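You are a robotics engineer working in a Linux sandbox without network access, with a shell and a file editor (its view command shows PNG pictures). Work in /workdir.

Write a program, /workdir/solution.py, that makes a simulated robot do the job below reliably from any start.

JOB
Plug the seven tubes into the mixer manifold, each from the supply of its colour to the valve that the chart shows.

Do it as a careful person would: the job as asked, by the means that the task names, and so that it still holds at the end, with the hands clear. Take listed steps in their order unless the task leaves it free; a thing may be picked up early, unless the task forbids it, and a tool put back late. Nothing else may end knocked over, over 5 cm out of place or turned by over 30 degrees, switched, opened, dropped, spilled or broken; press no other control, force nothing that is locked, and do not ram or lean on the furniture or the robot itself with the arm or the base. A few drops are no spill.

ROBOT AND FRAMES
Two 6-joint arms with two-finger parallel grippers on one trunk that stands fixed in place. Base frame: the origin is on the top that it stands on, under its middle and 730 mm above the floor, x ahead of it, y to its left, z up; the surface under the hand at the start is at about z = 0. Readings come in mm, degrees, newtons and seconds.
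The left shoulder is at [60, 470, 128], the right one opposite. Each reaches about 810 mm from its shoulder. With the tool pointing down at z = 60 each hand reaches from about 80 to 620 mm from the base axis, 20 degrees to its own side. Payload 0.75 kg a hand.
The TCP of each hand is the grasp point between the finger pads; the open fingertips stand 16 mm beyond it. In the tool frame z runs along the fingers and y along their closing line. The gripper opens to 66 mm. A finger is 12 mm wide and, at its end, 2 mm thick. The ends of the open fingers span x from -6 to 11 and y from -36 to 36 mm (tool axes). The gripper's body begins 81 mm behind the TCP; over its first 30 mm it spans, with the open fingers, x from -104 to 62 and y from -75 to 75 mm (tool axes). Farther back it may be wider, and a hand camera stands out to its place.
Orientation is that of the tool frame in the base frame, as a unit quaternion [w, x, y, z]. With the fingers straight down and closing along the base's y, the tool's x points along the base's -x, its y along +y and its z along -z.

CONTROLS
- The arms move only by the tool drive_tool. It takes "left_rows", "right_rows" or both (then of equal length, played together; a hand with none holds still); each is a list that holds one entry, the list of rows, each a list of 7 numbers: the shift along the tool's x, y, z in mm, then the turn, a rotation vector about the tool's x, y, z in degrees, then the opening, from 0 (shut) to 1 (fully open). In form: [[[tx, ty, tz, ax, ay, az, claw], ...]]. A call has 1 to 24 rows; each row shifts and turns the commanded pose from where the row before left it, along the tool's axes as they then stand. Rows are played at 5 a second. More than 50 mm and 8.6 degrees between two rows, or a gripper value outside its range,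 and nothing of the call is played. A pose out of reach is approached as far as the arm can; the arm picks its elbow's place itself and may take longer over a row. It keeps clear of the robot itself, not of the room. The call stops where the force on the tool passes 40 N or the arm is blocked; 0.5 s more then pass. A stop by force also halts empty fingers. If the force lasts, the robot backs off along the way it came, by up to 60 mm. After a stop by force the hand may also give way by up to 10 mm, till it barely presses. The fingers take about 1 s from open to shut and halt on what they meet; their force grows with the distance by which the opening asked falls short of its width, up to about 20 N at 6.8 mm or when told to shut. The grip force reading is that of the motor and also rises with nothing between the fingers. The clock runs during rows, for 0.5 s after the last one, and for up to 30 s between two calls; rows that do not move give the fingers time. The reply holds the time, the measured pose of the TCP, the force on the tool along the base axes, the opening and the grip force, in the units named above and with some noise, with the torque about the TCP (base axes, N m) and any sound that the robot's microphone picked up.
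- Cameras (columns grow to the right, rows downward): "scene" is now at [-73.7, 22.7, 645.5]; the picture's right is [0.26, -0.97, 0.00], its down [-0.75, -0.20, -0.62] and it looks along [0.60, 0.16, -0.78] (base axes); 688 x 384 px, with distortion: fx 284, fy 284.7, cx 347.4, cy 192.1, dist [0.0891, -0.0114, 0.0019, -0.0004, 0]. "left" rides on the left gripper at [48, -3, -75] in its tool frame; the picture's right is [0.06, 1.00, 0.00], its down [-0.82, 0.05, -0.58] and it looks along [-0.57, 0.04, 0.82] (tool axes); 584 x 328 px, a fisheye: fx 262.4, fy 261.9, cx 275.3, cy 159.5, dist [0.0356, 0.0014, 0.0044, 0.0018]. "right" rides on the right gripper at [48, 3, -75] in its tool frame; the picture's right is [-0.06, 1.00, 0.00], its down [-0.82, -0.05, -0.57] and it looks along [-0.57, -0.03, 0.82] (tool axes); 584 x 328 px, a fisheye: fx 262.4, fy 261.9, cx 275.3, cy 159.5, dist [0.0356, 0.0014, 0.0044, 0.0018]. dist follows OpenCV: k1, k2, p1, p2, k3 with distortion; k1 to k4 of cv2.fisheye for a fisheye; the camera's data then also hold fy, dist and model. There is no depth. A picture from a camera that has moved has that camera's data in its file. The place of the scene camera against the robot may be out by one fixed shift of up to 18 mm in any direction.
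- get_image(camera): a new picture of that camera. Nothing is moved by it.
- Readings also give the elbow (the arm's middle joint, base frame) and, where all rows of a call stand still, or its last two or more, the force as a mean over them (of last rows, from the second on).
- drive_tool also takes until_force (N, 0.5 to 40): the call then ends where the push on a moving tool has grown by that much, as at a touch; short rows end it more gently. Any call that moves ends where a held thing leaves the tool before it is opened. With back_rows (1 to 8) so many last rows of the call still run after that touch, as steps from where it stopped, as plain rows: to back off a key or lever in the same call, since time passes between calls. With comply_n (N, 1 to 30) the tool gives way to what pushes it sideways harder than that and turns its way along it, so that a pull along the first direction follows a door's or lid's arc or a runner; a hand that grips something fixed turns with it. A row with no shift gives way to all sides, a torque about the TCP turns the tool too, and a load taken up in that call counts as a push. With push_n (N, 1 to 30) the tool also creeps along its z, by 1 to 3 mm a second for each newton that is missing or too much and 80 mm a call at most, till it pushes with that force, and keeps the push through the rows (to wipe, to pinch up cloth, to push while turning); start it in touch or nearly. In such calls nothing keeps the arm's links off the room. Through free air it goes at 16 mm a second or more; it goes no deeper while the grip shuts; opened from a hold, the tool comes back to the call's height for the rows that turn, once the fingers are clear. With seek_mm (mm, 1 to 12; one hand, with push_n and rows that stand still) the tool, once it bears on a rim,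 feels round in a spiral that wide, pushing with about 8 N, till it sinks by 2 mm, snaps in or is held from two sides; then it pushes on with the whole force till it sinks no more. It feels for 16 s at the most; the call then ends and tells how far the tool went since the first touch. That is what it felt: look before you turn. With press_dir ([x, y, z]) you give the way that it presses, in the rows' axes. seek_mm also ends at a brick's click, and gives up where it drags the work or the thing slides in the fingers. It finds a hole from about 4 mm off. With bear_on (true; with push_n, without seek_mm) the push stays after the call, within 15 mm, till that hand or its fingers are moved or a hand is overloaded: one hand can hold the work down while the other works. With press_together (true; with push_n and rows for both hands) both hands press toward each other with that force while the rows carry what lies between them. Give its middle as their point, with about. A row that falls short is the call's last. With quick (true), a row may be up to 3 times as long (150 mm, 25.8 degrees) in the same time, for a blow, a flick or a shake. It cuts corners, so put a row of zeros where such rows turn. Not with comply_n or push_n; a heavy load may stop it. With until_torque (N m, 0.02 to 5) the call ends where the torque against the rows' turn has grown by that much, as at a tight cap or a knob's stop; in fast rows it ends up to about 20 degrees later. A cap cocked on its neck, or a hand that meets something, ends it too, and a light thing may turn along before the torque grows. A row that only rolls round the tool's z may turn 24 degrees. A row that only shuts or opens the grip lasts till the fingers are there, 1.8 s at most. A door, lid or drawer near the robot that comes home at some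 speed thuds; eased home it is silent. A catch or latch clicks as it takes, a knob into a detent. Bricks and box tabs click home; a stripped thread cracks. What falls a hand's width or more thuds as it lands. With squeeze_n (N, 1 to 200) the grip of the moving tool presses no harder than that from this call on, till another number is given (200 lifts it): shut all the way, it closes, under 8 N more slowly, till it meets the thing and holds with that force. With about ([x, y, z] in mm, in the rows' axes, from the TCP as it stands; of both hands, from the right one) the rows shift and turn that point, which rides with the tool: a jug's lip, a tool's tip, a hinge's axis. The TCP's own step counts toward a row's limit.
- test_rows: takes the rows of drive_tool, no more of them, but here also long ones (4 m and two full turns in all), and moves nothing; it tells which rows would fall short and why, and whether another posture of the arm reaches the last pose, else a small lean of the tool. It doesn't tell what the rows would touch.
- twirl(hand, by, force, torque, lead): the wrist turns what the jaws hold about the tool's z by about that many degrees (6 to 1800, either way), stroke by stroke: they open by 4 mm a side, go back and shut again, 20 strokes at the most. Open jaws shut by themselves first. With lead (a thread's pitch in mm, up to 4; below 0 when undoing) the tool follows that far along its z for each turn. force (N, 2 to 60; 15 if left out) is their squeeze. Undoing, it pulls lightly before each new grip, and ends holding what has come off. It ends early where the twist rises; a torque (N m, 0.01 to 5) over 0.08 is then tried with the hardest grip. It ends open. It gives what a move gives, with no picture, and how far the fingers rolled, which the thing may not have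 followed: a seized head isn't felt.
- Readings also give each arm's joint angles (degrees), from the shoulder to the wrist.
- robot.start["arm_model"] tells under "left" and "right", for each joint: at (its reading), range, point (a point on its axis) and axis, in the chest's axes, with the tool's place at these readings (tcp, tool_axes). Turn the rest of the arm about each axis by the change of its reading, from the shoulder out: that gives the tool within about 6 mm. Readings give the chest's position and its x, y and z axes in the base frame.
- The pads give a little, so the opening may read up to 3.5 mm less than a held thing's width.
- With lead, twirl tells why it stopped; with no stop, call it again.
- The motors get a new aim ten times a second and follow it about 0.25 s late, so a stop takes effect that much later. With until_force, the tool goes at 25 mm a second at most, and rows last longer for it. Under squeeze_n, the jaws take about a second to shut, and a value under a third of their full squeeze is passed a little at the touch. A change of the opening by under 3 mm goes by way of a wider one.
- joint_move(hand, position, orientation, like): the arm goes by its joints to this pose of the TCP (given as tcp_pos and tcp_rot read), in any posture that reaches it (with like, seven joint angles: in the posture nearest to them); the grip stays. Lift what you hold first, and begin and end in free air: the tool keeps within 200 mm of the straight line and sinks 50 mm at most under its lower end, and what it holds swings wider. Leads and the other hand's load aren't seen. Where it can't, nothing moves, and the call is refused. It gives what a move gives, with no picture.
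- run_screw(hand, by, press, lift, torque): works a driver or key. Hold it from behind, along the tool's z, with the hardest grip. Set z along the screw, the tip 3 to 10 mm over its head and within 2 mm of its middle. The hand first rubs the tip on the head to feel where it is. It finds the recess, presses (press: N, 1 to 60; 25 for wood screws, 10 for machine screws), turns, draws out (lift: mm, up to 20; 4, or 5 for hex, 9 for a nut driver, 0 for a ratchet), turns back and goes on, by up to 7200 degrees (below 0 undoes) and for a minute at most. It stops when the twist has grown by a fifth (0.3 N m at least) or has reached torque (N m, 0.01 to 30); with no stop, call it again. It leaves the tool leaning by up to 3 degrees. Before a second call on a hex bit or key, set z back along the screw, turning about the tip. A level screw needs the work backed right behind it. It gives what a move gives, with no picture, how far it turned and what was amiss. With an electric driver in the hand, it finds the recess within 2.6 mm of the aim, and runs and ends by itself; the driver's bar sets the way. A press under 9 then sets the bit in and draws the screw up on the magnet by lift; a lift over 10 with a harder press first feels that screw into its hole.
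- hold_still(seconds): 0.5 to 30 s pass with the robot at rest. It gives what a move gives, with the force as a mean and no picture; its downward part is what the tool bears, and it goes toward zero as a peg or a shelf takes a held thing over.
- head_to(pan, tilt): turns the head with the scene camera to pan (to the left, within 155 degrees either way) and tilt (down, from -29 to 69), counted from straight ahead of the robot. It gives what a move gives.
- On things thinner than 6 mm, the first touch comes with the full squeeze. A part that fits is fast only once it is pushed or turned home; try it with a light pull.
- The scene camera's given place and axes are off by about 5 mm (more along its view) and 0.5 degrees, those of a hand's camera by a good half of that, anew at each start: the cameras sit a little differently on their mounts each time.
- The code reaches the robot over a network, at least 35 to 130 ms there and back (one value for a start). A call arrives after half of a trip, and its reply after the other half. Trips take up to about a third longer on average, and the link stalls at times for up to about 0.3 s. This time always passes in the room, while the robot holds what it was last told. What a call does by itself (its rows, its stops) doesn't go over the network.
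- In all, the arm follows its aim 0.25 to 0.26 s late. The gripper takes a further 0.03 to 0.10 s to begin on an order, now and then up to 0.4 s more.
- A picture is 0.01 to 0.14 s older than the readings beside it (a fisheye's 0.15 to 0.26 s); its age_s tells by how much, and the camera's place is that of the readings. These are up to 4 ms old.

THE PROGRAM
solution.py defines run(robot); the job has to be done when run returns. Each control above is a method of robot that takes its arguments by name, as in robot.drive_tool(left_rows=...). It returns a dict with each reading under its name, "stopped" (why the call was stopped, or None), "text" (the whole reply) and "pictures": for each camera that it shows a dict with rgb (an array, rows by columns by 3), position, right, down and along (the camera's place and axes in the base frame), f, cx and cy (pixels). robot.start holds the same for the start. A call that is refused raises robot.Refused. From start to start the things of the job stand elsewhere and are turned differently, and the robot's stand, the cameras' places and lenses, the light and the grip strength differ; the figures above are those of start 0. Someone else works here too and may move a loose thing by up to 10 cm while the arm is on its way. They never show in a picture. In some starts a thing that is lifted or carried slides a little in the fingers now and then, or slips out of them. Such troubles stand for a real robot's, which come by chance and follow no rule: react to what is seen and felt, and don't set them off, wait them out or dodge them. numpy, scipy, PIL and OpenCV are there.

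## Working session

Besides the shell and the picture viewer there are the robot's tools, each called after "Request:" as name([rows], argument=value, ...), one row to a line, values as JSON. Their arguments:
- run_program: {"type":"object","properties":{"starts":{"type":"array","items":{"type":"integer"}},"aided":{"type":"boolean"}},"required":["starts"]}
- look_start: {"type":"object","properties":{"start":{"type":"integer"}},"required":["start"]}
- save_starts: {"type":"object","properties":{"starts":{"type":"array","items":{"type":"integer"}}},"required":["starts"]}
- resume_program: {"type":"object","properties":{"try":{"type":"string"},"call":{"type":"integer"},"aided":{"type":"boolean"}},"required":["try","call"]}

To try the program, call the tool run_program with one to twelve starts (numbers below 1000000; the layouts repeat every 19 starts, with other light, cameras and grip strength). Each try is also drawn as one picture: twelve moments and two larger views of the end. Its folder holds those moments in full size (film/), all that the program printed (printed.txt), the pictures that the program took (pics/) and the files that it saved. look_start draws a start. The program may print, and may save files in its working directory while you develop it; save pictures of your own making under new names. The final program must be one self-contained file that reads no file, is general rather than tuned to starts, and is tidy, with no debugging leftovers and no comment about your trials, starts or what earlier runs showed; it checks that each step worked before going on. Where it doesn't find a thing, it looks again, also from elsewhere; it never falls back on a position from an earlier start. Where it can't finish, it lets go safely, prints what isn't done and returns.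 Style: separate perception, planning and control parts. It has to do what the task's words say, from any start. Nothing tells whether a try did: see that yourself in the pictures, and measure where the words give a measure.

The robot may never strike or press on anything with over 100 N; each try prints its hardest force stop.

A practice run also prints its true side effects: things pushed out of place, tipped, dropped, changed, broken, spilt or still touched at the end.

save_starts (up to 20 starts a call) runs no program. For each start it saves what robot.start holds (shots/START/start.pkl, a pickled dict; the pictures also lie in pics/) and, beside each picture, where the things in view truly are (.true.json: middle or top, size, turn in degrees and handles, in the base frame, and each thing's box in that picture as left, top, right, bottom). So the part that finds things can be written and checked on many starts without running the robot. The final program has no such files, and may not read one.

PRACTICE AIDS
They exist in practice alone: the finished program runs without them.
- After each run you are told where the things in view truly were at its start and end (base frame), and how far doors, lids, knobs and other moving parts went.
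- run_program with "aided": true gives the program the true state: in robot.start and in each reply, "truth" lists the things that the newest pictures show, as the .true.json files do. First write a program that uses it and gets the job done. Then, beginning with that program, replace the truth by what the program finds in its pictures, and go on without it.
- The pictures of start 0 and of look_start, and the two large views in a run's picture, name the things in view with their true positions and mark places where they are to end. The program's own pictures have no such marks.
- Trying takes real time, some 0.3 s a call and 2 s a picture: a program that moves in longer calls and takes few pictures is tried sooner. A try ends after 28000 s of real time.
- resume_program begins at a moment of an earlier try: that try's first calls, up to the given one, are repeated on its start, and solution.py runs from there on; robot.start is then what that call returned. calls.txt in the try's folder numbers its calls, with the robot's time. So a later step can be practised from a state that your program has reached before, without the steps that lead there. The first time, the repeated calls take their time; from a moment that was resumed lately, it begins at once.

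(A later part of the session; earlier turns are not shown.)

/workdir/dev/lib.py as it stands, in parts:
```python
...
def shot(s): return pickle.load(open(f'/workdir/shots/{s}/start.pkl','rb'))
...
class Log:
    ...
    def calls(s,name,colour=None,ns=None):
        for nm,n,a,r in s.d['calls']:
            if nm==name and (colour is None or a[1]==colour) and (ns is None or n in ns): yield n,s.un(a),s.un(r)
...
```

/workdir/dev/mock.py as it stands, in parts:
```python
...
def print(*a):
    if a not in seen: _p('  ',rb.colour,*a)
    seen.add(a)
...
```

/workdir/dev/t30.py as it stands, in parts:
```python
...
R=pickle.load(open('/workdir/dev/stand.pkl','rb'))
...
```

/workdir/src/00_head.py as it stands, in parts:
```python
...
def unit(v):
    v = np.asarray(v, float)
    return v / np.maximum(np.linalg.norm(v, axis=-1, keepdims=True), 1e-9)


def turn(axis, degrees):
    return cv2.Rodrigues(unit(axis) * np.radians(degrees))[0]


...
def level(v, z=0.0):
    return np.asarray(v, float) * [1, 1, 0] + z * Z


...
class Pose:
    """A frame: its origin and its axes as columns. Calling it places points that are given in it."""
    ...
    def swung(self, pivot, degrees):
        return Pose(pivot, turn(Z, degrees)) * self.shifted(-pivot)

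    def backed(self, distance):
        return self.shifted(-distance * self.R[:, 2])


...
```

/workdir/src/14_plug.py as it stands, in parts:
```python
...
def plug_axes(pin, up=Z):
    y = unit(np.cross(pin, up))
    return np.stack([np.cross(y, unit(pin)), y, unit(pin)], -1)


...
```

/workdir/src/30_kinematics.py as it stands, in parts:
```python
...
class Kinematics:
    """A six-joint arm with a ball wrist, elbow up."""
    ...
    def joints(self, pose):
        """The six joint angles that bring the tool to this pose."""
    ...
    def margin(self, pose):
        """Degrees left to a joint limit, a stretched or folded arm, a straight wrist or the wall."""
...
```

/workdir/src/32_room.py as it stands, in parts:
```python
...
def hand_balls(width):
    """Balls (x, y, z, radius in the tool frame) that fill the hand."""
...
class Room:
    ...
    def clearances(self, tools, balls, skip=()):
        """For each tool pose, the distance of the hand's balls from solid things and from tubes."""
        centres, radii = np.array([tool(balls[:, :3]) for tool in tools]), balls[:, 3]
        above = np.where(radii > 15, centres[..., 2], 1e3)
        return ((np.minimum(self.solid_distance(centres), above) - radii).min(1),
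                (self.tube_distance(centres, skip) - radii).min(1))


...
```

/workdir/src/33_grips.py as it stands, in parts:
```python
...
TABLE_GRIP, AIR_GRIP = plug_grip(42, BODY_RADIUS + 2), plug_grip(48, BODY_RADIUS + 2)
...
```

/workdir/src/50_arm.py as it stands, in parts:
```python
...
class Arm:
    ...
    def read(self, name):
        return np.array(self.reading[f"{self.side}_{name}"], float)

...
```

```bash
cd /workdir && cat > dev/t113.py <<'E'
exec(open('dev/lib.py').read())
np.set_printoptions(precision=0,suppress=True)
K=Kinematics(shot(0),'left'); B=hand_balls(28)
for d in ('066_start24','068_start24'):
  L=Log(d)
  for n_,a,r in L.calls('plan_hanging_grips'):
    room,_,c,plug,sup=a
    if c!='brown' or n_>700: continue
    print(d,n_,plug.p,plug.R[:,2]*100)
    pin=plug.R[:,2]; rows=[]
    for roll, skew in product(range(-90, 91, 15), range(-40, 41, 5)):
        frame = Pose(plug.p, plug_axes(pin, turn(pin, roll) @ (unit(level(plug.p - sup.p)) + Z)))
        g=(frame*AIR_GRIP).swung(plug.p,skew)
        tools=[g.backed(b) for b in(0,30,50,70)]
        s,l=room.clearances(tools,B,[c]); m=[K.margin(t) for t in tools]
        if K.joints(g)[5]<0 and min(m)>0: rows.append((-s.min(),roll,skew,K.joints(g),s,l.min().round(),np.array(m)))
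    for r in sorted(rows,key=lambda r:r[0])[:14]: print(*r[1:])
  print([ (m[1],m[2]) for m in L.D['moves'] if 660<m[1]<668] if hasattr(L,'D') else vars(L).keys())
E
python3 dev/t113.py; sed -n 75,110p src/32_room.py; grep -n "def hand_balls" -A22 src/*.py
```

```text
066_start24 659 [184. 374.  37.] [-57.  34. -75.]
-75 40 [ 49.  14. 128.  -8.  88. -62.] [ 2. 16. 27. 35.] -25.0 [28. 28. 28. 25.]
-75 35 [ 51.  13. 129. -10.  88. -64.] [ 2. 14. 26. 34.] -23.0 [28. 28. 28. 25.]
-45 0 [ 69. -11. 148. -24.  68. -96.] [ 1.  1.  4. 18.] 45.0 [6. 3. 2. 1.]
-45 5 [ 67. -10. 146. -23.  69. -94.] [ 1.  1.  5. 19.] 43.0 [8. 5. 4. 3.]
-75 30 [ 54.  13. 130. -12.  87. -65.] [ 1. 13. 26. 34.] -21.0 [28. 28. 28. 26.]
-45 10 [ 65.  -8. 145. -21.  70. -92.] [ 0.  2.  5. 20.] 35.0 [9. 6. 5. 5.]
-45 15 [ 63.  -7. 144. -20.  70. -89.] [-0.  2.  6. 21.] 27.0 [10.  8.  7.  6.]
-60 40 [ 52.   5. 134. -10.  81. -70.] [-1. 11. 21. 35.] -23.0 [22. 21. 21. 21.]
-75 25 [ 56.  12. 131. -13.  86. -66.] [-1. 12. 24. 35.] -16.0 [28. 28. 28. 27.]
-45 20 [ 61.  -6. 143. -18.  71. -87.] [-1.  3.  8. 22.] 20.0 [11.  9.  8.  8.]
-30 35 [ 55. -14. 146. -14.  66. -92.] [-1.  4.  8. 22.] 14.0 [5. 3. 1. 0.]
-60 35 [ 54.   5. 134. -12.  81. -72.] [-1. 10. 19. 33.] -23.0 [21. 21. 21. 21.]
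-45 25 [ 59.  -6. 142. -17.  72. -85.] [-1.  3.  9. 23.] 11.0 [12. 10.  9.  9.]
-60 30 [ 56.   4. 135. -14.  80. -74.] [-1.  8. 17. 32.] -15.0 [21. 20. 20. 20.]
dict_keys(['dir', 'd', 'name'])
068_start24 665 [179. 370.  34.] [-58.  29. -76.]
-75 40 [ 48.  13. 129.  -6.  87. -60.] [-3. 14. 26. 33.] -23.0 [27. 28. 28. 26.]
-75 35 [ 51.  13. 129.  -8.  87. -62.] [-3. 13. 25. 33.] -21.0 [28. 28. 28. 26.]
-75 30 [ 53.  13. 130. -10.  86. -63.] [-3. 12. 25. 34.] -21.0 [28. 28. 28. 27.]
-75 25 [ 56.  12. 131. -11.  86. -64.] [-3. 10. 24. 35.] -17.0 [28. 28. 28. 27.]
-75 20 [ 58.  12. 131. -13.  85. -66.] [-4.  9. 23. 37.] -23.0 [27. 27. 28. 28.]
-45 0 [ 69. -10. 147. -23.  67. -93.] [-4. -4.  1. 18.] 46.0 [7. 4. 3. 2.]
-45 -5 [ 71. -12. 148. -24.  66. -95.] [-3. -4. -1. 17.] 48.0 [5. 3. 1. 0.]
-45 5 [ 67.  -9. 146. -21.  68. -91.] [-5. -4.  2. 19.] 42.0 [8. 6. 4. 4.]
-75 15 [ 61.  11. 132. -15.  84. -67.] [-5.  8. 22. 37.] -17.0 [27. 27. 27. 28.]
-45 10 [ 65.  -8. 145. -20.  69. -89.] [-5. -3.  3. 20.] 34.0 [9. 7. 6. 5.]
-60 40 [ 52.   5. 134.  -8.  80. -68.] [-5.  8. 20. 34.] -22.0 [21. 21. 21. 21.]
-90 -10 [ 71.  16. 133. -22.  87. -64.] [-6.  7. 20. 29.] 12.0 [29. 33. 30. 27.]
-45 15 [ 64.  -7. 144. -18.  70. -87.] [-6. -3.  4. 21.] 27.0 [10.  8.  7.  6.]
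-90 -15 [ 74.  15. 135. -24.  85. -64.] [-6.  6. 22. 38.] 22.0 [27. 32. 32. 28.]
dict_keys(['dir', 'd', 'name'])

    def whereabouts(self, colour):
        """Points near which a tube is looked for: the manifold, and its last known course."""
        return np.vstack([self.manifold(SOCKETS[VALVE]), self.courses.get(colour, self.manifold.p)])

    def highest(self, colour):
        """How high a loose tube can lie; one that has slipped from the hand may lean on those that stand."""
        return 170 if colour in self.carried and self.plugged else 52

    def solid_distance(self, points):
        """Distance from the walls, the manifold, the chart and the robot's stands."""
        half = np.append(MANIFOLD_HALF, 0)
        distances = [
            -box_distance(points, *self.LIMITS),
            box_distance(self.manifold.local(points), -half - 80 * Z, half),
            box_distance(self.chart.local(points), (-100, CHART_SIDES[0], -200), (CHART_LENGTH, CHART_SIDES[1], 5)),
            length(points[..., :2]) - 50,
            box_distance(np.abs(points), (0, 365, -50), (165, 575, 80))]
        return np.min(distances, axis=0)

    def tube_distance(self, points, skip=()):
        balls = [tube_balls(course) for colour, course in self.courses.items() if colour not in skip]
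        if not balls:
            return np.full(np.shape(points)[:-1], 1e3)
        balls = np.vstack(balls)
        distance, nearest = cKDTree(balls[:, :3]).query(points)
        return distance - balls[nearest, 3]

    def clearances(self, tools, balls, skip=()):
        """For each tool pose, the distance of the hand's balls from solid things and from tubes."""
        centres, radii = np.array([tool(balls[:, :3]) for tool in tools]), balls[:, 3]
        above = np.where(radii > 15, centres[..., 2], 1e3)
        return ((np.minimum(self.solid_distance(centres), above) - radii).min(1),
                (self.tube_distance(centres, skip) - radii).min(1))


src/32_room.py:10:def hand_balls(width):
src/32_room.py-11-    """Balls (x, y, z, radius in the tool frame) that fill the hand."""
src/32_room.py-12-    finger = np.array([(-0.5, 1, 15, 2), (5.5, 1, 15, 2), (2.5, 2, 6, 5), (2.5, 5, -4, 8), (3, 9, -18, 11),
src/32_room.py-13-                       (8, 14, -42, 17), (0, 22, -72, 21)]) + [0, width / 2, 0, 0]
src/32_room.py-14-    half = np.vstack([finger, (0, 28, -98, 30), (-13, 60, -93, 23), (13, 60, -93, 23)])
src/32_room.py-15-    middle = [(50, 0, -80, 16), (-82, 0, -108, 29), (-45, 0, -115, 24), (0, 0, -145, 36), (0, 0, -200, 42)]
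src/32_room.py-16-    return np.vstack([half, half * [1, -1, 1, 1], middle])
src/32_room.py-17-
src/32_room.py-18-
src/32_room.py-19-def tube_balls(points):
src/32_room.py-20-    """Balls along a tube, from pin to pin."""
src/32_room.py-21-    ends = [points[i] + np.outer([5, 10, 16, 22], unit(points[i] - points[j])) for i, j in ((0, 5), (-1, -6))]
src/32_room.py-22-    points = np.vstack([points, *ends])
src/32_room.py-23-    in_plug = length(points[:, None] - [end[0] for end in ends]).min(1) < 14
src/32_room.py-24-    return np.column_stack([points, np.where(in_plug, BODY_RADIUS, TUBE_RADIUS)])
src/32_room.py-25-
src/32_room.py-26-
src/32_room.py-27-def drooping_balls(grip, overhang):
src/32_room.py-28-    """Balls in the tool frame along a tube that hangs from the fingers to both sides."""
src/32_room.py-29-    reach = np.linspace(-overhang, overhang, 13)[:, None]
src/32_room.py-30-    return np.insert(0.85 * (reach * unit(level(grip.R[:, 0])) - np.abs(reach) * Z) @ grip.R, 3, 10, axis=1)
src/32_room.py-31-
src/32_room.py-32-
```

```bash
cd /workdir && wc -l src/*.py && cat src/00_head.py src/60_job.py | cut -c1-130 | head -c 29000
```

```text
  146 src/00_head.py
  114 src/10_camera.py
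  143 src/11_manifold.py
   32 src/12_chart.py
  131 src/13_tubes.py
  198 src/14_plug.py
   67 src/30_kinematics.py
   28 src/31_calibration.py
  174 src/32_room.py
  281 src/33_grips.py
  129 src/50_arm.py
  518 src/60_job.py
 1961 total
"""Plugs seven tubes into the mixer manifold as its chart shows.

Both arms are first measured against the manifold with their cameras. Tubes that lie on the
manifold are put aside, and those under it are freed. Each tube is then laid out on the free table
in front of the manifold. The left hand takes one plug at a slant, so that its camera looks along
the plug, and presses it into the supply till it clicks; the other plug then hangs toward the
robot, where it is taken in the same way and pressed into the valve. A last look checks that no
socket is open. Lengths are in mm and angles in degrees.
"""
import contextlib
import copy
import re
from dataclasses import dataclass
from functools import cached_property, partial
from itertools import product, starmap

import cv2
import numpy as np
from scipy import ndimage
from scipy.optimize import least_squares, linear_sum_assignment
from scipy.spatial import cKDTree
from scipy.spatial.transform import Rotation

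# ======================================================================================
# Geometry
# ======================================================================================

X, Y, Z = np.eye(3)


class Setback(Exception):
    """A step did not work; the job goes on from what is then seen."""


def unit(v):
    v = np.asarray(v, float)
    return v / np.maximum(np.linalg.norm(v, axis=-1, keepdims=True), 1e-9)


def turn(axis, degrees):
    return cv2.Rodrigues(unit(axis) * np.radians(degrees))[0]


def turn_by(vector):
    return Rotation.from_rotvec(vector, degrees=True).as_matrix()


def turn_vector(rotation):
    return Rotation.from_matrix(rotation).as_rotvec(degrees=True)


def heading(degrees):
    a = np.radians(degrees)
    return np.stack([np.cos(a), np.sin(a), np.zeros_like(a)], -1)


def bearing(v):
    return np.degrees(np.arctan2(v[..., 1], v[..., 0]))


def wrap(degrees):
    return (degrees + 180.0) % 360.0 - 180.0


def angle_between(a, b):
    return np.degrees(np.arccos(np.clip(np.sum(unit(a) * unit(b), -1), -1, 1)))


def turn_onto(a, b):
    """The smallest rotation that takes direction a to direction b."""
    return turn(np.cross(a, b), angle_between(a, b))


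def ramp(value, zero, one):
    return np.clip((value - zero) / (one - zero), 0, 1)


def length(v):
    return np.linalg.norm(v, axis=-1)


def level(v, z=0.0):
    return np.asarray(v, float) * [1, 1, 0] + z * Z


@dataclass
class Pose:
    """A frame: its origin and its axes as columns. Calling it places points that are given in it."""
    p: np.ndarray
    R: np.ndarray

    def __call__(self, points):
        return np.asarray(points, float) @ self.R.T + self.p

    def __mul__(self, other):
        return Pose(self(other.p), self.R @ other.R)

    def inverse(self):
        return Pose(-self.R.T @ self.p, self.R.T)

    def local(self, points):
        return (np.asarray(points, float) - self.p) @ self.R

    def shifted(self, by):
        return Pose(self.p + by, self.R)

    def swung(self, pivot, degrees):
        return Pose(pivot, turn(Z, degrees)) * self.shifted(-pivot)

    def backed(self, distance):
        return self.shifted(-distance * self.R[:, 2])


# ======================================================================================
# The things of the job
# ======================================================================================

# Manifold frame: origin in the middle of its top, x from the valves to the supplies.
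SUPPLY, VALVE = 0, 1
SOCKETS = np.array([[[x, 38.0 * (3 - i), 0.0] for i in range(7)] for x in (36.0, -36.0)])
RING_RADIUS, HOLE_RADIUS = 14.1, 4.2
MANIFOLD_HEIGHT = 32.0
MANIFOLD_HALF = np.array([74.0, 139.0])

SIDE_WALL, BACK_WALL = 615.0, 680.0

# A finger as its camera sees it, in the tool frame, with y counted from the pad.
FINGER_OUTLINE = [(7.5, 0, 17), (17, 24, -33), (24, 27, -42), (24, 60, -72), (-9, 0, -72), (-7, 0, -25),
                  (-2.5, 0, 17)]
FINGERTIP = np.array([2.5, 0.0, 17.0])
LOWER_TIP = FINGERTIP - 36 * Y

# Chart frame: origin on the table under the fourth disc, x up the sheet.
DISCS = np.array([[[x, 51.0 * (3 - i), 0.0] for i in range(7)] for x in (221.0, 86.0)])
CHART_SLOPE, CHART_LENGTH, CHART_SIDES = 59.0, 310.0, (-186.0, 233.0)

# Colours relative to the grey of the table.
PAINTS = {"brown": (0.63, 0.39, 0.27), "white": (1.27, 1.27, 1.25), "yellow": (1.25, 1.03, 0.22),
          "green": (0.40, 0.92, 0.48), "orange": (1.30, 0.65, 0.20), "blue": (0.28, 0.58, 1.10),
          "red": (1.15, 0.28, 0.26)}
COLOURS = list(PAINTS)

# A plug's frame: origin in the middle of its eight-sided body, z toward the pin, y across flats.
BODY_HALF, BODY_RADIUS, PIN_TIP, SLEEVE_END = 11.0, 7.5, 25.0, -19.0
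TUBE_RADIUS, PLUG_SPACING, HIGHEST_HANG = 3.0, 238.0, 152.0
TUBE_OPENING, PLUG_OPENING = 20.0, 28.0


class Job:
    """The steps of the job; each checks its outcome and raises Setback where it did not work."""

    def __init__(self, robot):
        self.robot, self.room = robot, Room()
        self.left, self.right = (Arm(robot, side, self.room) for side in ("left", "right"))
        self.left.other, self.right.other = self.right, self.left
        self.scene_fix = Pose(np.zeros(3), np.eye(3))
        self.bounds, self.setbacks = None, 0

    # ---- Getting to know the bench ----

    def park(self, arm):
        """Brings the hand up, out of the scene camera's view of the work."""
        rest = Pose(np.array([280.0, 480, 330] if arm is self.left else [190.0, -330, 300]), upright_axes(180))
        if length(arm.goal.p - rest.p) < 15:
            return
        if self.room.chart is None:
            arm.move(Pose(np.array([arm.goal.p[0], max(arm.goal.p[1], rest.p[1]), rest.p[2]]), arm.goal.R), rest)
        else:
            arm.travel(rest)

    def scene(self):
        view = View(self.robot.get_image(camera="scene")["pictures"]["scene"])
        view.pose = self.scene_fix * view.pose
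        return view

    def prepare(self):
        """Finds the manifold, reads the chart and measures the arms."""
        room = self.room
        self.park(self.right)
        self.park(self.left)
        for pan, tilt in ((20, 53), (10, 48), (32, 48), (-10, 53)):
            self.robot.head_to(pan=pan, tilt=tilt)
            self.robot.hold_still(seconds=0.5)
            view = self.scene()
            manifold, chart = find_manifold(view), read_chart(view)
            if manifold and chart:
                break
        else:
            raise Setback("the manifold and its chart were not found")
        room.supplies, room.valves = name_colours(ring_colours(view, manifold)[SUPPLY]), chart[1]
        room.manifold, room.chart = Pose(level(manifold.p, MANIFOLD_HEIGHT), manifold.R), chart[0]
        self.calibrate_arms()
        R = turn(Z, bearing(room.manifold.R[:, 0]) - bearing(manifold.R[:, 0]))
        self.scene_fix = Pose(room.manifold.p - R @ manifold.p, R)
        view.pose = self.scene_fix * view.pose
        room.chart, room.home = (read_chart(view) or chart)[0], room.manifold.p

    def calibrate_arms(self):
        arms = self.left, self.right
        turns = waist_offsets([arm.model.shoulder for arm in arms], [self.calibrate_left(), self.calibrate_right()])
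        for arm, angle in zip(arms, turns):
            arm.correct(arm.offsets + arm.model.sense * angle * np.eye(6)[0])
        self.room.manifold = self.room.manifold.swung(self.left.model.shoulder, turns[0])

    def calibrate_left(self):
        front, side = (grip_axes(-Z, heading(angle), 42) for angle in (180, 90))
        views = [((-60, 0, 150), upright_axes(180)), ((0, -60, 110), upright_axes(-100)), ((36, 90, 70), side),
                 ((36, -40, 60), side), ((10, 0, 100), upright_axes(20)), ((-36, -90, 60), front),
                 ((-36, 90, 60), front)]
        return self.calibrate(self.left, [Pose(self.room.manifold.p + p, R) for p, R in views], known=False)

    def calibrate_right(self):
        middle = self.room.manifold.p
        views = [((-40, -170, 250), -90), ((-20, -190, 170), -30), ((-110, -170, 160), -135),
                 ((-30, -170, 170), 180), ((-60, -130, 150), 140), ((-30, -190, 130), -90)]
        tools = [view_in_reach(self.right, middle + eye, middle - 60 * Y, heading(top)) for eye, top in views]
        return self.calibrate(self.right, tools, known=True)

    def calibrate(self, arm, tools, known):
        """Finds where the arm truly is from how its camera sees the manifold; returns the manifold's pose."""
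        room, mount, first, sightings = self.room, arm.mount, self.room.manifold, []
        if not known:
            first = Pose(first.p, turn(Z, bearing(first.R[:, 0])))
        for tool in tools:
            if arm.model.margin(tool) < 0:
                continue
            arm.travel(tool)
            view = arm.look()
            seen = track_manifold(view, room.manifold, room.supplies, (), 21 if len(sightings) > 2 else 45)
            if seen:
                sightings.append((arm.model.joints(arm.reported), seen.inverse() * view.pose))
                offsets, arm.mount, manifold, misfits = calibrate(arm.model, mount, sightings, first, known)
                arm.correct(offsets)
                room.manifold = first if known else manifold
        if len(sightings) < 4 or np.median(misfits) > 2:
            arm.mount = mount
            arm.correct(np.zeros(6))
            raise Setback(f"the {arm.side} arm could not be measured against the manifold")
        self.park(arm)
        return manifold

    def sight_manifold(self, view, reach=6):
        room = self.room
        seen = track_manifold(view, room.manifold, room.supplies, room.plugged, reach)
        if seen:
            room.manifold = seen
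        elif shifted_manifold(self.scene(), room.manifold):
            raise Setback("the manifold is not where it was")

    def overview(self):
        """A scene picture; if it shows that the manifold has moved, the left hand looks where to."""
        view = self.scene()
        moved = shifted_manifold(view, self.room.manifold)
        if moved is None:
            return view
        self.relocate(moved)
        return self.scene()

    def relocate(self, guess):
        self.room.move_manifold(guess)
        for view in self.look_at(self.left, guess.p, 240, [0]):
            self.sight_manifold(view, reach=21)
        self.park(self.left)

    def survey(self):
        """Finds the loose tubes in the scene picture."""
        room = self.room
        self.park(self.left)
        self.park(self.right)
        view = self.overview()
        found = [find_tube(view, colour, room.manifold, room.chart, room.whereabouts(colour))
                 for colour in COLOURS if colour not in room.plugged.values()]
        tubes = {tube.colour: tube for tube in found if tube}
        room.courses.update({colour: tube.points for colour, tube in tubes.items()})
        if self.bounds is None:
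            points = np.vstack(list(room.courses.values()))[:, :2]
            self.bounds = points.min(0) - 30, points.max(0) + 30
        return tubes

    def search(self, colour):
        """Looks with the hands for a tube that the scene picture does not show."""
        room = self.room
        for place in room.manifold([(0, 260, 0), (-180, 0, 0), (0, -260, 0)]):
            arm = self.nearer_arm(place)
            views = self.look_at(arm, place, 300, [0, 180], lead=40)
            self.park(arm)
            for view in views:
                if tube := find_tube(view, colour, room.manifold, room.chart, room.whereabouts(colour)):
                    return tube
        raise Setback(f"the {colour} tube was not found")

    def nearer_arm(self, point):
        return min(self.left, self.right, key=lambda arm: length(arm.model.shoulder - point))

    def look_at(self, arm, target, height, tops, lead=0.0):
        """Two views of target side by side; each setback in a row brings another point of view."""
        views, arm.opening = [], 66.0
        aside = 12 * min(self.setbacks, 4) * heading(140 * self.setbacks)
        for tool in plan_views(self.room, arm, target + aside, height, tops, lead):
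            arm.travel(tool)
            views.append(arm.look())
        return views

    def look_along(self, arm, frame):
        self.park(arm.other)
        return self.look_at(arm, frame.p, 260, bearing(frame.R[:, 0]) + np.array([0, 180]), lead=40)

    # ---- Laying a tube out ----

    def clear_manifold(self):
        """Takes away the loose tubes that lie on the manifold or under it."""
        for _ in range(12):
            tubes = self.survey()
            overlaps = {colour: tube.seen[self.room.footprint_distance(tube.points) < 2.5]
                        for colour, tube in tubes.items()}
            in_the_way = [colour for colour in tubes if len(overlaps[colour])]
            if not in_the_way:
                return
            self.attempt(self.shift, max(in_the_way, key=lambda colour: overlaps[colour].sum()), tubes)

    def lay_out(self, colour):
        """Brings the tube to the table in front of the manifold; returns its frame there."""
        for _ in range(6):
            tubes = self.survey()
            if colour not in tubes:
                tubes[colour] = self.search(colour)
            if lies_at(tubes[colour], plan_stage(self.room, colour)):
                return tubes[colour].frame
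            if place := self.shift(colour, tubes, aside=False):
                return place
        raise Setback(f"the {colour} tube could not be freed")

    def shift(self, colour, tubes, aside=True):
        """Lays the tube out, and returns that place, or aside; a tube that is not free is only freed."""
        room, tube = self.room, tubes[colour]
        arm = self.nearer_arm(tube.frame.p)
        views = self.look_along(arm, tube.frame)
        close = [other for other in tubes.values() if length(other.points[:, None] - tube.points).min() < 70]
        traced = {other.colour: trace_tube(views, other.colour, other.frame, room.manifold, room.chart,
                                           room.highest(other.colour)) for other in close}
        tube = traced[colour]
        if tube is None:
            raise Setback(f"the {colour} tube is not where it was")
        room.courses.update({name: other.points for name, other in traced.items() if other})
        on_top = [name for name, other in traced.items() if other and name != colour and lies_on(other, tube, views)]
        if on_top:
            self.shift(on_top[0], {name: tubes[name] for name in tubes if name != colour})
        elif len(room.pinned_points(tube)):
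            self.unpin(views, tube)
        elif aside:
            self.carry(arm, tube, plan_aside(room, tube, self.bounds))
        else:
            return self.carry(arm, tube, plan_stage(room, colour))
        return None

    def carry(self, arm, tube, place):
        """Lifts a loose tube clear of everything and sets it down at place."""
        (grip, up, over, release), overhang = plan_carry(self.room, arm.model, tube, place)
        with self.gripping(arm, TUBE_OPENING + 10) as way:
            self.take_tube(arm, tube, grip, TUBE_OPENING)
            way.extend([grip, up])
            arm.move(up, step=15)
            self.room.carried.add(tube.colour)
            arm.travel(over, drooping_balls(grip, overhang), step=20)
            arm.move(release, step=12)
            if arm.width < 2:
                raise Setback(f"the {tube.colour} tube slipped out of the fingers")
            self.room.courses[tube.colour] = (release * grip.inverse())(tube.points)
        return place

    def unpin(self, views, tube):
        """Frees a tube from under the manifold; pulling it against that weight would kink it."""
        room = self.room
        under = room.pinned_points(tube)
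        end, side = np.sign(under[:, :2].mean(0))
        depth = MANIFOLD_HALF[1] - (side * under[:, 1]).min()
        leeway = 45 - length(room.manifold.p - room.home)
        if depth < min(20, leeway - 13) and np.ptp(under[:, 0]) < 1.5 * MANIFOLD_HALF[0]:
            self.slide_off(-25 * end, side, depth + 13)
        elif side < 0:
            self.swing_out(views, tube)
        else:
            raise Setback(f"the {tube.colour} tube lies too far under the manifold")

    def swing_out(self, views, traced):
        tube = straightened(views, traced)
        under = next(points for points in map(self.room.pinned_points, (tube, traced)) if len(points))
        lever, grip, out = plan_swing(self.room, self.left.model, tube, under[[0, -1]])
        self.park(self.right)
        with self.gripping(self.left, PLUG_OPENING) as way:
            self.take_tube(self.left, tube, grip, PLUG_OPENING)
            way.append(grip)
            with self.levered_up(self.right, -1, *lever):
                for pose in path_through(self.left.model, [grip, out], step=10):
                    self.left.move(pose, step=5)
                    if length(level(self.left.read("contact_force"))) > 15:
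                        raise Setback(f"the {tube.colour} tube is still held fast")

    def slide_off(self, lever, side, distance):
        """Lets one end of the manifold ride on a fingertip, which slides along the table."""
        room, arm = self.room, self.left if side > 0 else self.right
        inward = -side * unit(level(room.manifold.R[:, 1]))
        self.stand_clear()
        with self.levered_up(arm, side, lever):
            start, gone, force = arm.goal, 0.0, 6
            while gone < distance and force < 30:
                arm.follow([start.shifted((gone + 4) * inward)], force=force * inward + 7 * Z)
                before, gone = gone, (arm.pose(LOWER_TIP) - start(LOWER_TIP)) @ inward
                force += 2 * (gone < before + 2)
            room.move_manifold(room.manifold.shifted(gone * inward))
        self.relocate(shifted_manifold(self.scene(), room.manifold) or room.manifold)

    @contextlib.contextmanager
    def levered_up(self, arm, side, x, yaw=0):
        """Raises one end of the manifold by twisting a fingertip that stands on the table under it."""
        lever = plan_lever(self.room, arm.model, side, x, yaw)
        inward, twist = unit(level(lever.R[:, 2])), Pose(np.zeros(3), np.eye(3)).swung(LOWER_TIP - 5 * X, 40)
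        way_in = 14 * inward / np.cos(np.radians(yaw))
        ready = lever.shifted(4 * Z - way_in)
        arm.opening = 66.0
        arm.travel(ready.backed(40))
        arm.approach(ready, step=5)
        try:
            if not arm.lower_to_touch(16):
                raise Setback("the fingertip did not find the table")
            for part in np.diff([0, *np.linspace(0.5, 1, 8)]):
                arm.move(arm.goal.shifted(part * way_in), step=2, force=4 * inward)
                if arm.read("contact_force") @ inward < -10:
                    break
            arm.move(arm.goal * twist, step=4, force=4 * inward)
            yield
            arm.move(arm.goal * twist.inverse(), step=4)
        finally:
            arm.move(arm.goal.shifted(-40 * inward), arm.goal.shifted(40 * Z - 50 * inward), step=4)
        self.park(arm)

    def take_tube(self, arm, tube, grip, opening):
        arm.opening = opening
        arm.travel(grip.backed(50))
        if not still_there(arm.look(), tube, grip(FINGERTIP)):
            raise Setback(f"the {tube.colour} tube has moved")
        arm.approach(grip.backed(18), step=12)
        arm.approach(grip.shifted(1.5 * Z), step=5)
        arm.lower_to_touch(4)
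        if not 2 < arm.grip(1.0) < opening - 11:
            raise Setback(f"the fingers missed the {tube.colour} tube")
        self.room.courses.pop(tube.colour, None)

    @contextlib.contextmanager
    def gripping(self, arm, opening):
        """Ends with the hand open and drawn back; after a setback its load first goes back its way."""
        way = []
        try:
            yield way
        except Setback:
            if way and arm.width > 2:
                reached = np.argmin([length(pose.p - arm.goal.p) for pose in way])
                with contextlib.suppress(Setback):
                    arm.move(*(pose.shifted(8 * Z) for pose in way[reached::-1]), step=15)
            raise
        finally:
            arm.grip(opening)
            arm.move(arm.goal.backed(50), step=12)

    # ---- Plugging ----

    def plug_supply(self, colour):
        """Lays the tube out and puts its first plug into the supply of its colour."""
        arm, room = self.left, self.room
        place = self.lay_out(colour)
        views = self.look_along(arm, place)
        tube = trace_tube(views, colour, place, room.manifold, room.chart)
        if tube is None or length(tube.frame.p - place.p) > 40:
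            raise Setback(f"the {colour} tube is not where it was laid")
        room.courses[colour] = tube.points
        plug = self.hover(colour, views, find_lying_plug(views, tube), Z, TABLE_GRIP)
        socket = room.socket_of(colour, SUPPLY)
        with self.gripping(arm, PLUG_OPENING) as way:
            held = self.take_plug(colour, plug, TABLE_GRIP)
            seat = room.seat(socket)
            side, path = plan_way(room, arm.model, colour, seat, held, range(45, 95, 5),
                                  partial(plan_raise, arm.model, held, arm.goal * held, seat))
            way.extend([arm.goal, *path])
            arm.follow(way)
            self.insert(colour, held, socket, side)
        room.courses[colour] = bent_tube(seat, Pose(level(seat.p, 45) - 165 * X, plug_axes(-X - Z)))

    def plug_valve(self, colour):
        """Puts the free plug of a tube that stands in its supply into its valve."""
        arm, room = self.left, self.room
        supply, socket = room.seat(room.socket_of(colour, SUPPLY)), room.socket_of(colour, VALVE)
        views, plug = self.find_free_plug(colour, supply)
        grips = plan_hanging_grips(room, arm.model, colour, plug, supply)
        if not grips:
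            raise Setback(f"the free {colour} plug is out of reach")
        side, grip = grips[self.setbacks ** 2 // 2 % len(grips)]
        plug = self.hover(colour, views, plug, side, grip)
        with self.gripping(arm, PLUG_OPENING) as way:
            held = self.take_plug(colour, plug, grip)
            seat = room.seat(socket)
            side, path = plan_way(room, arm.model, colour, seat, held, valve_sides(arm.model, arm.goal),
                                  partial(plan_arch, arm.model, held, arm.goal * held, supply, seat))
            way.extend([arm.goal, *path])
            arm.follow(way)
            self.insert(colour, held, socket, side)
        room.courses[colour] = bent_tube(supply, seat)

    def find_free_plug(self, colour, supply):
        """Follows a tube from its supply as seen from afar; returns close views of its plug, and its pose."""
        arm, room = self.left, self.room
        tops = np.array([-40, 0, 40])
        views = [self.overview(), *self.look_at(arm, level(supply.p - 80 * X, 70), 260, tops)]
        course = trace_standing_tube(views, colour, supply, room.solid_distance)
        if course is None:
            raise Setback(f"the {colour} tube was not seen at its supply")
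        room.courses[colour] = course
        views = self.look_at(arm, course[-1], 190, bearing(supply.p - course[-1]) + tops)
        plug = find_hanging_plug(views, colour, course, room.solid_distance)
        if plug is None or plug.p[2] > HIGHEST_HANG:
            raise Setback(f"the free {colour} plug was not found")
        room.courses[colour] = bent_tube(supply, plug)
        return views, plug

    def hover(self, colour, views, plug, side, grip):
        """Goes near a plug and returns its pose as seen from there, with x toward the hand."""
        arm = self.left
        tool = grip_in_reach(arm.model, Pose(plug.p, plug_axes(plug.R[:, 2], side)), grip)
        arm.opening = PLUG_OPENING + 10
        arm.travel(tool.backed(70))
        arm.move(tool.backed(40), rest=1)
        view = arm.look()
        plug = refit_plug(views + [view], colour, plug)
        if plug_scores([view], colour, plug.p[None], plug.R[None], gap=1.0)[0] < 0.35:
            raise Setback(f"the {colour} plug has moved")
        return Pose(plug.p, plug_axes(plug.R[:, 2], side))

    def take_plug(self, colour, plug, grip):
        """Returns the plug's pose in the tool frame."""
        arm, tool = self.left, grip_in_reach(self.left.model, plug, grip)
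        arm.opening = PLUG_OPENING
        arm.approach(tool.backed(10), step=8)
        arm.approach(tool, step=4)
        if not 11 < arm.grip(0.0) < 17:
            raise Setback(f"the fingers missed the {colour} plug")
        held = arm.pose.inverse() * plug
        return self.see_held(colour, Pose(held.p * [1, 0, 1], plug_axes(held.R[:, 2] * [1, 0, 1], -X)), arm.look())

    def see_held(self, colour, guess, view):
        if self.left.width < 11:
            raise Setback(f"the {colour} plug slipped out of the fingers")
        held, _ = find_held_plug([view.riding(self.left.mount)], colour, guess)
        if abs(held.p[0]) > 5:
            raise Setback(f"the {colour} plug sits badly in the fingers")
        return held

    def insert(self, colour, held, socket, side):
        """Aims the held plug at the socket by eye, feels that it enters, and presses it home."""
        arm, room = self.left, self.room

        def tool_at(height, aside=0.0):
            seat = room.seat(socket)
            pin = seat.R[:, 2]
            middle = seat.p - (height + PIN_TIP - BODY_HALF) * pin + aside * heading(side)
            return Pose(middle, plug_axes(pin, heading(side))) * held.inverse()

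        def tip_height():
            return room.manifold.local((arm.pose * held)(PIN_TIP * Z))[2]

        def look():
            view = arm.look()
            self.sight_manifold(view)
            return self.see_held(colour, held, view)

        def enter(aside):
            """Lowers the pin into the hole; returns how hard other tubes hold the hand up."""
            tip = held(PIN_TIP * Z)
            for height in (10, 6, 4, 3, 2.5):
                arm.approach(tool_at(height, aside), 3.1, tip)
                if height < 5 and length(level(arm.error(tip))) < 0.6:
                    break
            drag = np.clip(arm.read("contact_force")[2] - 4, 0, 6)
            arm.approach(tool_at(-5, aside), 2.5, tip)
            return drag

        def clicks_in(aside, drag):
            for force in (2, 4, 6, 9, 12, 14, 16, 18, 20, 22):
                if arm.read("contact_force")[2] > (8.5 + drag if tip_height() > -5.5 else 27):
                    return False
                if "snap" in arm.follow([tool_at(max(tip_height() - 3, -15), aside)], force=-(force + drag) * Z):
                    return True
            return False

        arm.move(arm.goal)
        held = look()
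        for aside in (0, 0, 2, -2, 0):
            arm.approach(tool_at(16), step=8)
            held = look()
            if clicks_in(aside, enter(aside)):
                room.plugged[socket] = colour
                arm.move(arm.pose)
                return
            arm.move(tool_at(25), step=5)
        raise Setback(f"the {colour} plug did not click in")

    # ---- The whole job ----

    def connect(self, colour):
        for _ in range(9):
            if self.room.socket_of(colour, VALVE) not in self.room.plugged:
                self.attempt(self.plug_next_end, colour)

    def plug_next_end(self, colour):
        if self.setbacks and self.room.plugged:
            self.inspect()
        if self.room.socket_of(colour, SUPPLY) in self.room.plugged:
            self.plug_valve(colour)
        else:
            self.plug_supply(colour)

    def attempt(self, step, *arguments):
        """Runs a step; a refused call or a picture that gives nothing to reckon with is a setback too."""
        try:
            step(*arguments)
            self.setbacks = 0
        except (Setback, self.robot.Refused, ValueError, LookupError, cv2.error) as setback:
            self.setbacks += 1
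            print(f"Setback: {setback}.")
            self.stand_clear()

    def stand_clear(self):
        for arm in sorted((self.left, self.right), key=lambda arm: abs(arm.goal.p[1] - 100)):
            with contextlib.suppress(Setback, self.robot.Refused):
                self.park(arm)

    def inspect(self):
        """Counts as open again each socket whose hole can be seen."""
        room = self.room
        views = [self.overview(), *self.look_at(self.left, room.manifold(-70 * X), 250, [0])]
        contrasts = np.max([hole_contrasts(view, room.manifold) for view in views], axis=0)
        room.plugged = {socket: colour for socket, colour in room.plugged.items() if contrasts[socket] < 0.5}

    def open_ends(self):
        room = self.room
        return [f"{colour} {name}" for colour in COLOURS for row, name in ((SUPPLY, "supply"), (VALVE, "valve"))
                if not room.plugged or room.socket_of(colour, row) not in room.plugged]

    def wor
```

```bash
cd /workdir && sed -n '400,$p' src/60_job.py; ls src; (time timeout 200 python3 dev/t84.py) 2>&1 | tail -30
```

```text
        return self.see_held(colour, Pose(held.p * [1, 0, 1], plug_axes(held.R[:, 2] * [1, 0, 1], -X)), arm.look())

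    def see_held(self, colour, guess, view):
        if self.left.width < 11:
            raise Setback(f"the {colour} plug slipped out of the fingers")
        held, _ = find_held_plug([view.riding(self.left.mount)], colour, guess)
        if abs(held.p[0]) > 5:
            raise Setback(f"the {colour} plug sits badly in the fingers")
        return held

    def insert(self, colour, held, socket, side):
        """Aims the held plug at the socket by eye, feels that it enters, and presses it home."""
        arm, room = self.left, self.room

        def tool_at(height, aside=0.0):
            seat = room.seat(socket)
            pin = seat.R[:, 2]
            middle = seat.p - (height + PIN_TIP - BODY_HALF) * pin + aside * heading(side)
            return Pose(middle, plug_axes(pin, heading(side))) * held.inverse()

        def tip_height():
            return room.manifold.local((arm.pose * held)(PIN_TIP * Z))[2]

        def look():
            view = arm.look()
            self.sight_manifold(view)
            return self.see_held(colour, held, view)

        def enter(aside):
            """Lowers the pin into the hole; returns how hard other tubes hold the hand up."""
            tip = held(PIN_TIP * Z)
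            for height in (10, 6, 4, 3, 2.5):
                arm.approach(tool_at(height, aside), 3.1, tip)
                if height < 5 and length(level(arm.error(tip))) < 0.6:
                    break
            drag = np.clip(arm.read("contact_force")[2] - 4, 0, 6)
            arm.approach(tool_at(-5, aside), 2.5, tip)
            return drag

        def clicks_in(aside, drag):
            for force in (2, 4, 6, 9, 12, 14, 16, 18, 20, 22):
                if arm.read("contact_force")[2] > (8.5 + drag if tip_height() > -5.5 else 27):
                    return False
                if "snap" in arm.follow([tool_at(max(tip_height() - 3, -15), aside)], force=-(force + drag) * Z):
                    return True
            return False

        arm.move(arm.goal)
        held = look()
        for aside in (0, 0, 2, -2, 0):
            arm.approach(tool_at(16), step=8)
            held = look()
            if clicks_in(aside, enter(aside)):
                room.plugged[socket] = colour
                arm.move(arm.pose)
                return
            arm.move(tool_at(25), step=5)
        raise Setback(f"the {colour} plug did not click in")

    # ---- The whole job ----

    def connect(self, colour):
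        for _ in range(9):
            if self.room.socket_of(colour, VALVE) not in self.room.plugged:
                self.attempt(self.plug_next_end, colour)

    def plug_next_end(self, colour):
        if self.setbacks and self.room.plugged:
            self.inspect()
        if self.room.socket_of(colour, SUPPLY) in self.room.plugged:
            self.plug_valve(colour)
        else:
            self.plug_supply(colour)

    def attempt(self, step, *arguments):
        """Runs a step; a refused call or a picture that gives nothing to reckon with is a setback too."""
        try:
            step(*arguments)
            self.setbacks = 0
        except (Setback, self.robot.Refused, ValueError, LookupError, cv2.error) as setback:
            self.setbacks += 1
            print(f"Setback: {setback}.")
            self.stand_clear()

    def stand_clear(self):
        for arm in sorted((self.left, self.right), key=lambda arm: abs(arm.goal.p[1] - 100)):
            with contextlib.suppress(Setback, self.robot.Refused):
                self.park(arm)

    def inspect(self):
        """Counts as open again each socket whose hole can be seen."""
        room = self.room
        views = [self.overview(), *self.look_at(self.left, room.manifold(-70 * X), 250, [0])]
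        contrasts = np.max([hole_contrasts(view, room.manifold) for view in views], axis=0)
        room.plugged = {socket: colour for socket, colour in room.plugged.items() if contrasts[socket] < 0.5}

    def open_ends(self):
        room = self.room
        return [f"{colour} {name}" for colour in COLOURS for row, name in ((SUPPLY, "supply"), (VALVE, "valve"))
                if not room.plugged or room.socket_of(colour, row) not in room.plugged]

    def work(self):
        """One round through the job; a later round does what is still open."""
        if self.room.home is None:
            self.prepare()
        self.attempt(self.clear_manifold)
        for colour in self.room.supplies[::-1]:
            self.connect(colour)
        self.attempt(self.inspect)


def run(robot):
    job = Job(robot)
    for _ in range(3):
        if job.open_ends():
            job.attempt(job.work)
    job.stand_clear()
    open_ends = job.open_ends()
    print(f"Not done: {', '.join(open_ends)}." if open_ends else "All seven tubes are plugged in as the chart shows.")
00_head.py
10_camera.py
11_manifold.py
12_chart.py
13_tubes.py
14_plug.py
30_kinematics.py
31_calibration.py
32_room.py
33_grips.py
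50_arm.py
60_job.py
          00001111111111222222
          67890123456789012345
brown     ....................  P..3333.............  ....................  ....................
white     ....................  ...oo...............  ....................  ....................
yellow    ....................  ....C...............  ....................  ....................
green     ......o.............  .....o..............  ....o...............  .......o............
orange    ....................  .0..................  C...................  ....................
blue      ....................  .o..................  o...................  ....................
red       ....................  .o............C.....  o...................  ....................

real	1m24.261s
user	2m36.774s
sys	0m0.162s
```

```bash
cd /workdir && cat dev/t84.py
```

```text
exec(open('dev/lib.py').read())
from multiprocessing import Pool
K=Kinematics(shot(0),'left'); RM=dict(rooms()); AZ=range(60,251,10)
def case(a):
    s,c,az=a; room=copy.deepcopy(RM[s])
    for o in COLOURS[COLOURS.index(c)+1:]:
        room.courses[o]=bent_tube(room.seat(room.socket_of(o,0)),room.seat(room.socket_of(o,1)))
    sup=room.seat(room.socket_of(c,0)); seat=room.seat(room.socket_of(c,1))
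    for z in range(38,200,4):
        tilt=42+(z-38)*0.32
        plug=Pose(level(sup.p+162*heading(az),z),plug_axes(np.sin(np.radians(tilt))*heading(az)-np.cos(np.radians(tilt))*Z))
        co=bent_tube(sup,plug)
        if room.solid_distance(plug([25*Z,11*Z-7*X])).min()>2 and room.tube_distance(co[20:]).min()>1: break
    else: return 'x'
    room.courses[c]=co
    side=plan_hanging_grips(room,K,c,plug,sup)
    if not side: return 'G'
    side,G=side[0]
    tool=grip_in_reach(K,Pose(plug.p,plug_axes(plug.R[:,2],side)),G); held=AIR_GRIP.inverse(); plug=tool*held; sides=valve_sides(K,tool)
    try: sd,path=plan_way(room,K,c,seat,held,sides,partial(plan_arch,K,held,plug,sup,seat))
    except Setback: return 'P' if K.joints(tool)[5]<0 else 'Q'
    if room.clearances(path,hand_balls(14))[0].min()<0: return 'C'
    if sd>150: return '.'
    l=room.clearances(path[3:]+[path[-1].backed(30)],hand_balls(28),[c])[1].min()
    return 'o' if l>0 else str(min(9,int(-l/4)))
if __name__=='__main__':
    print(' '*10+''.join(str(a//100) for a in AZ)); print(' '*10+''.join(str(a//10%10) for a in AZ))
    with Pool(os.cpu_count()) as P:
        for c in COLOURS:
            print('%-8s'%c,*['%2d'%s*0+' '+''.join(P.map(case,[(s,c,a) for a in AZ])) for s in (0,5,9,4)])
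```

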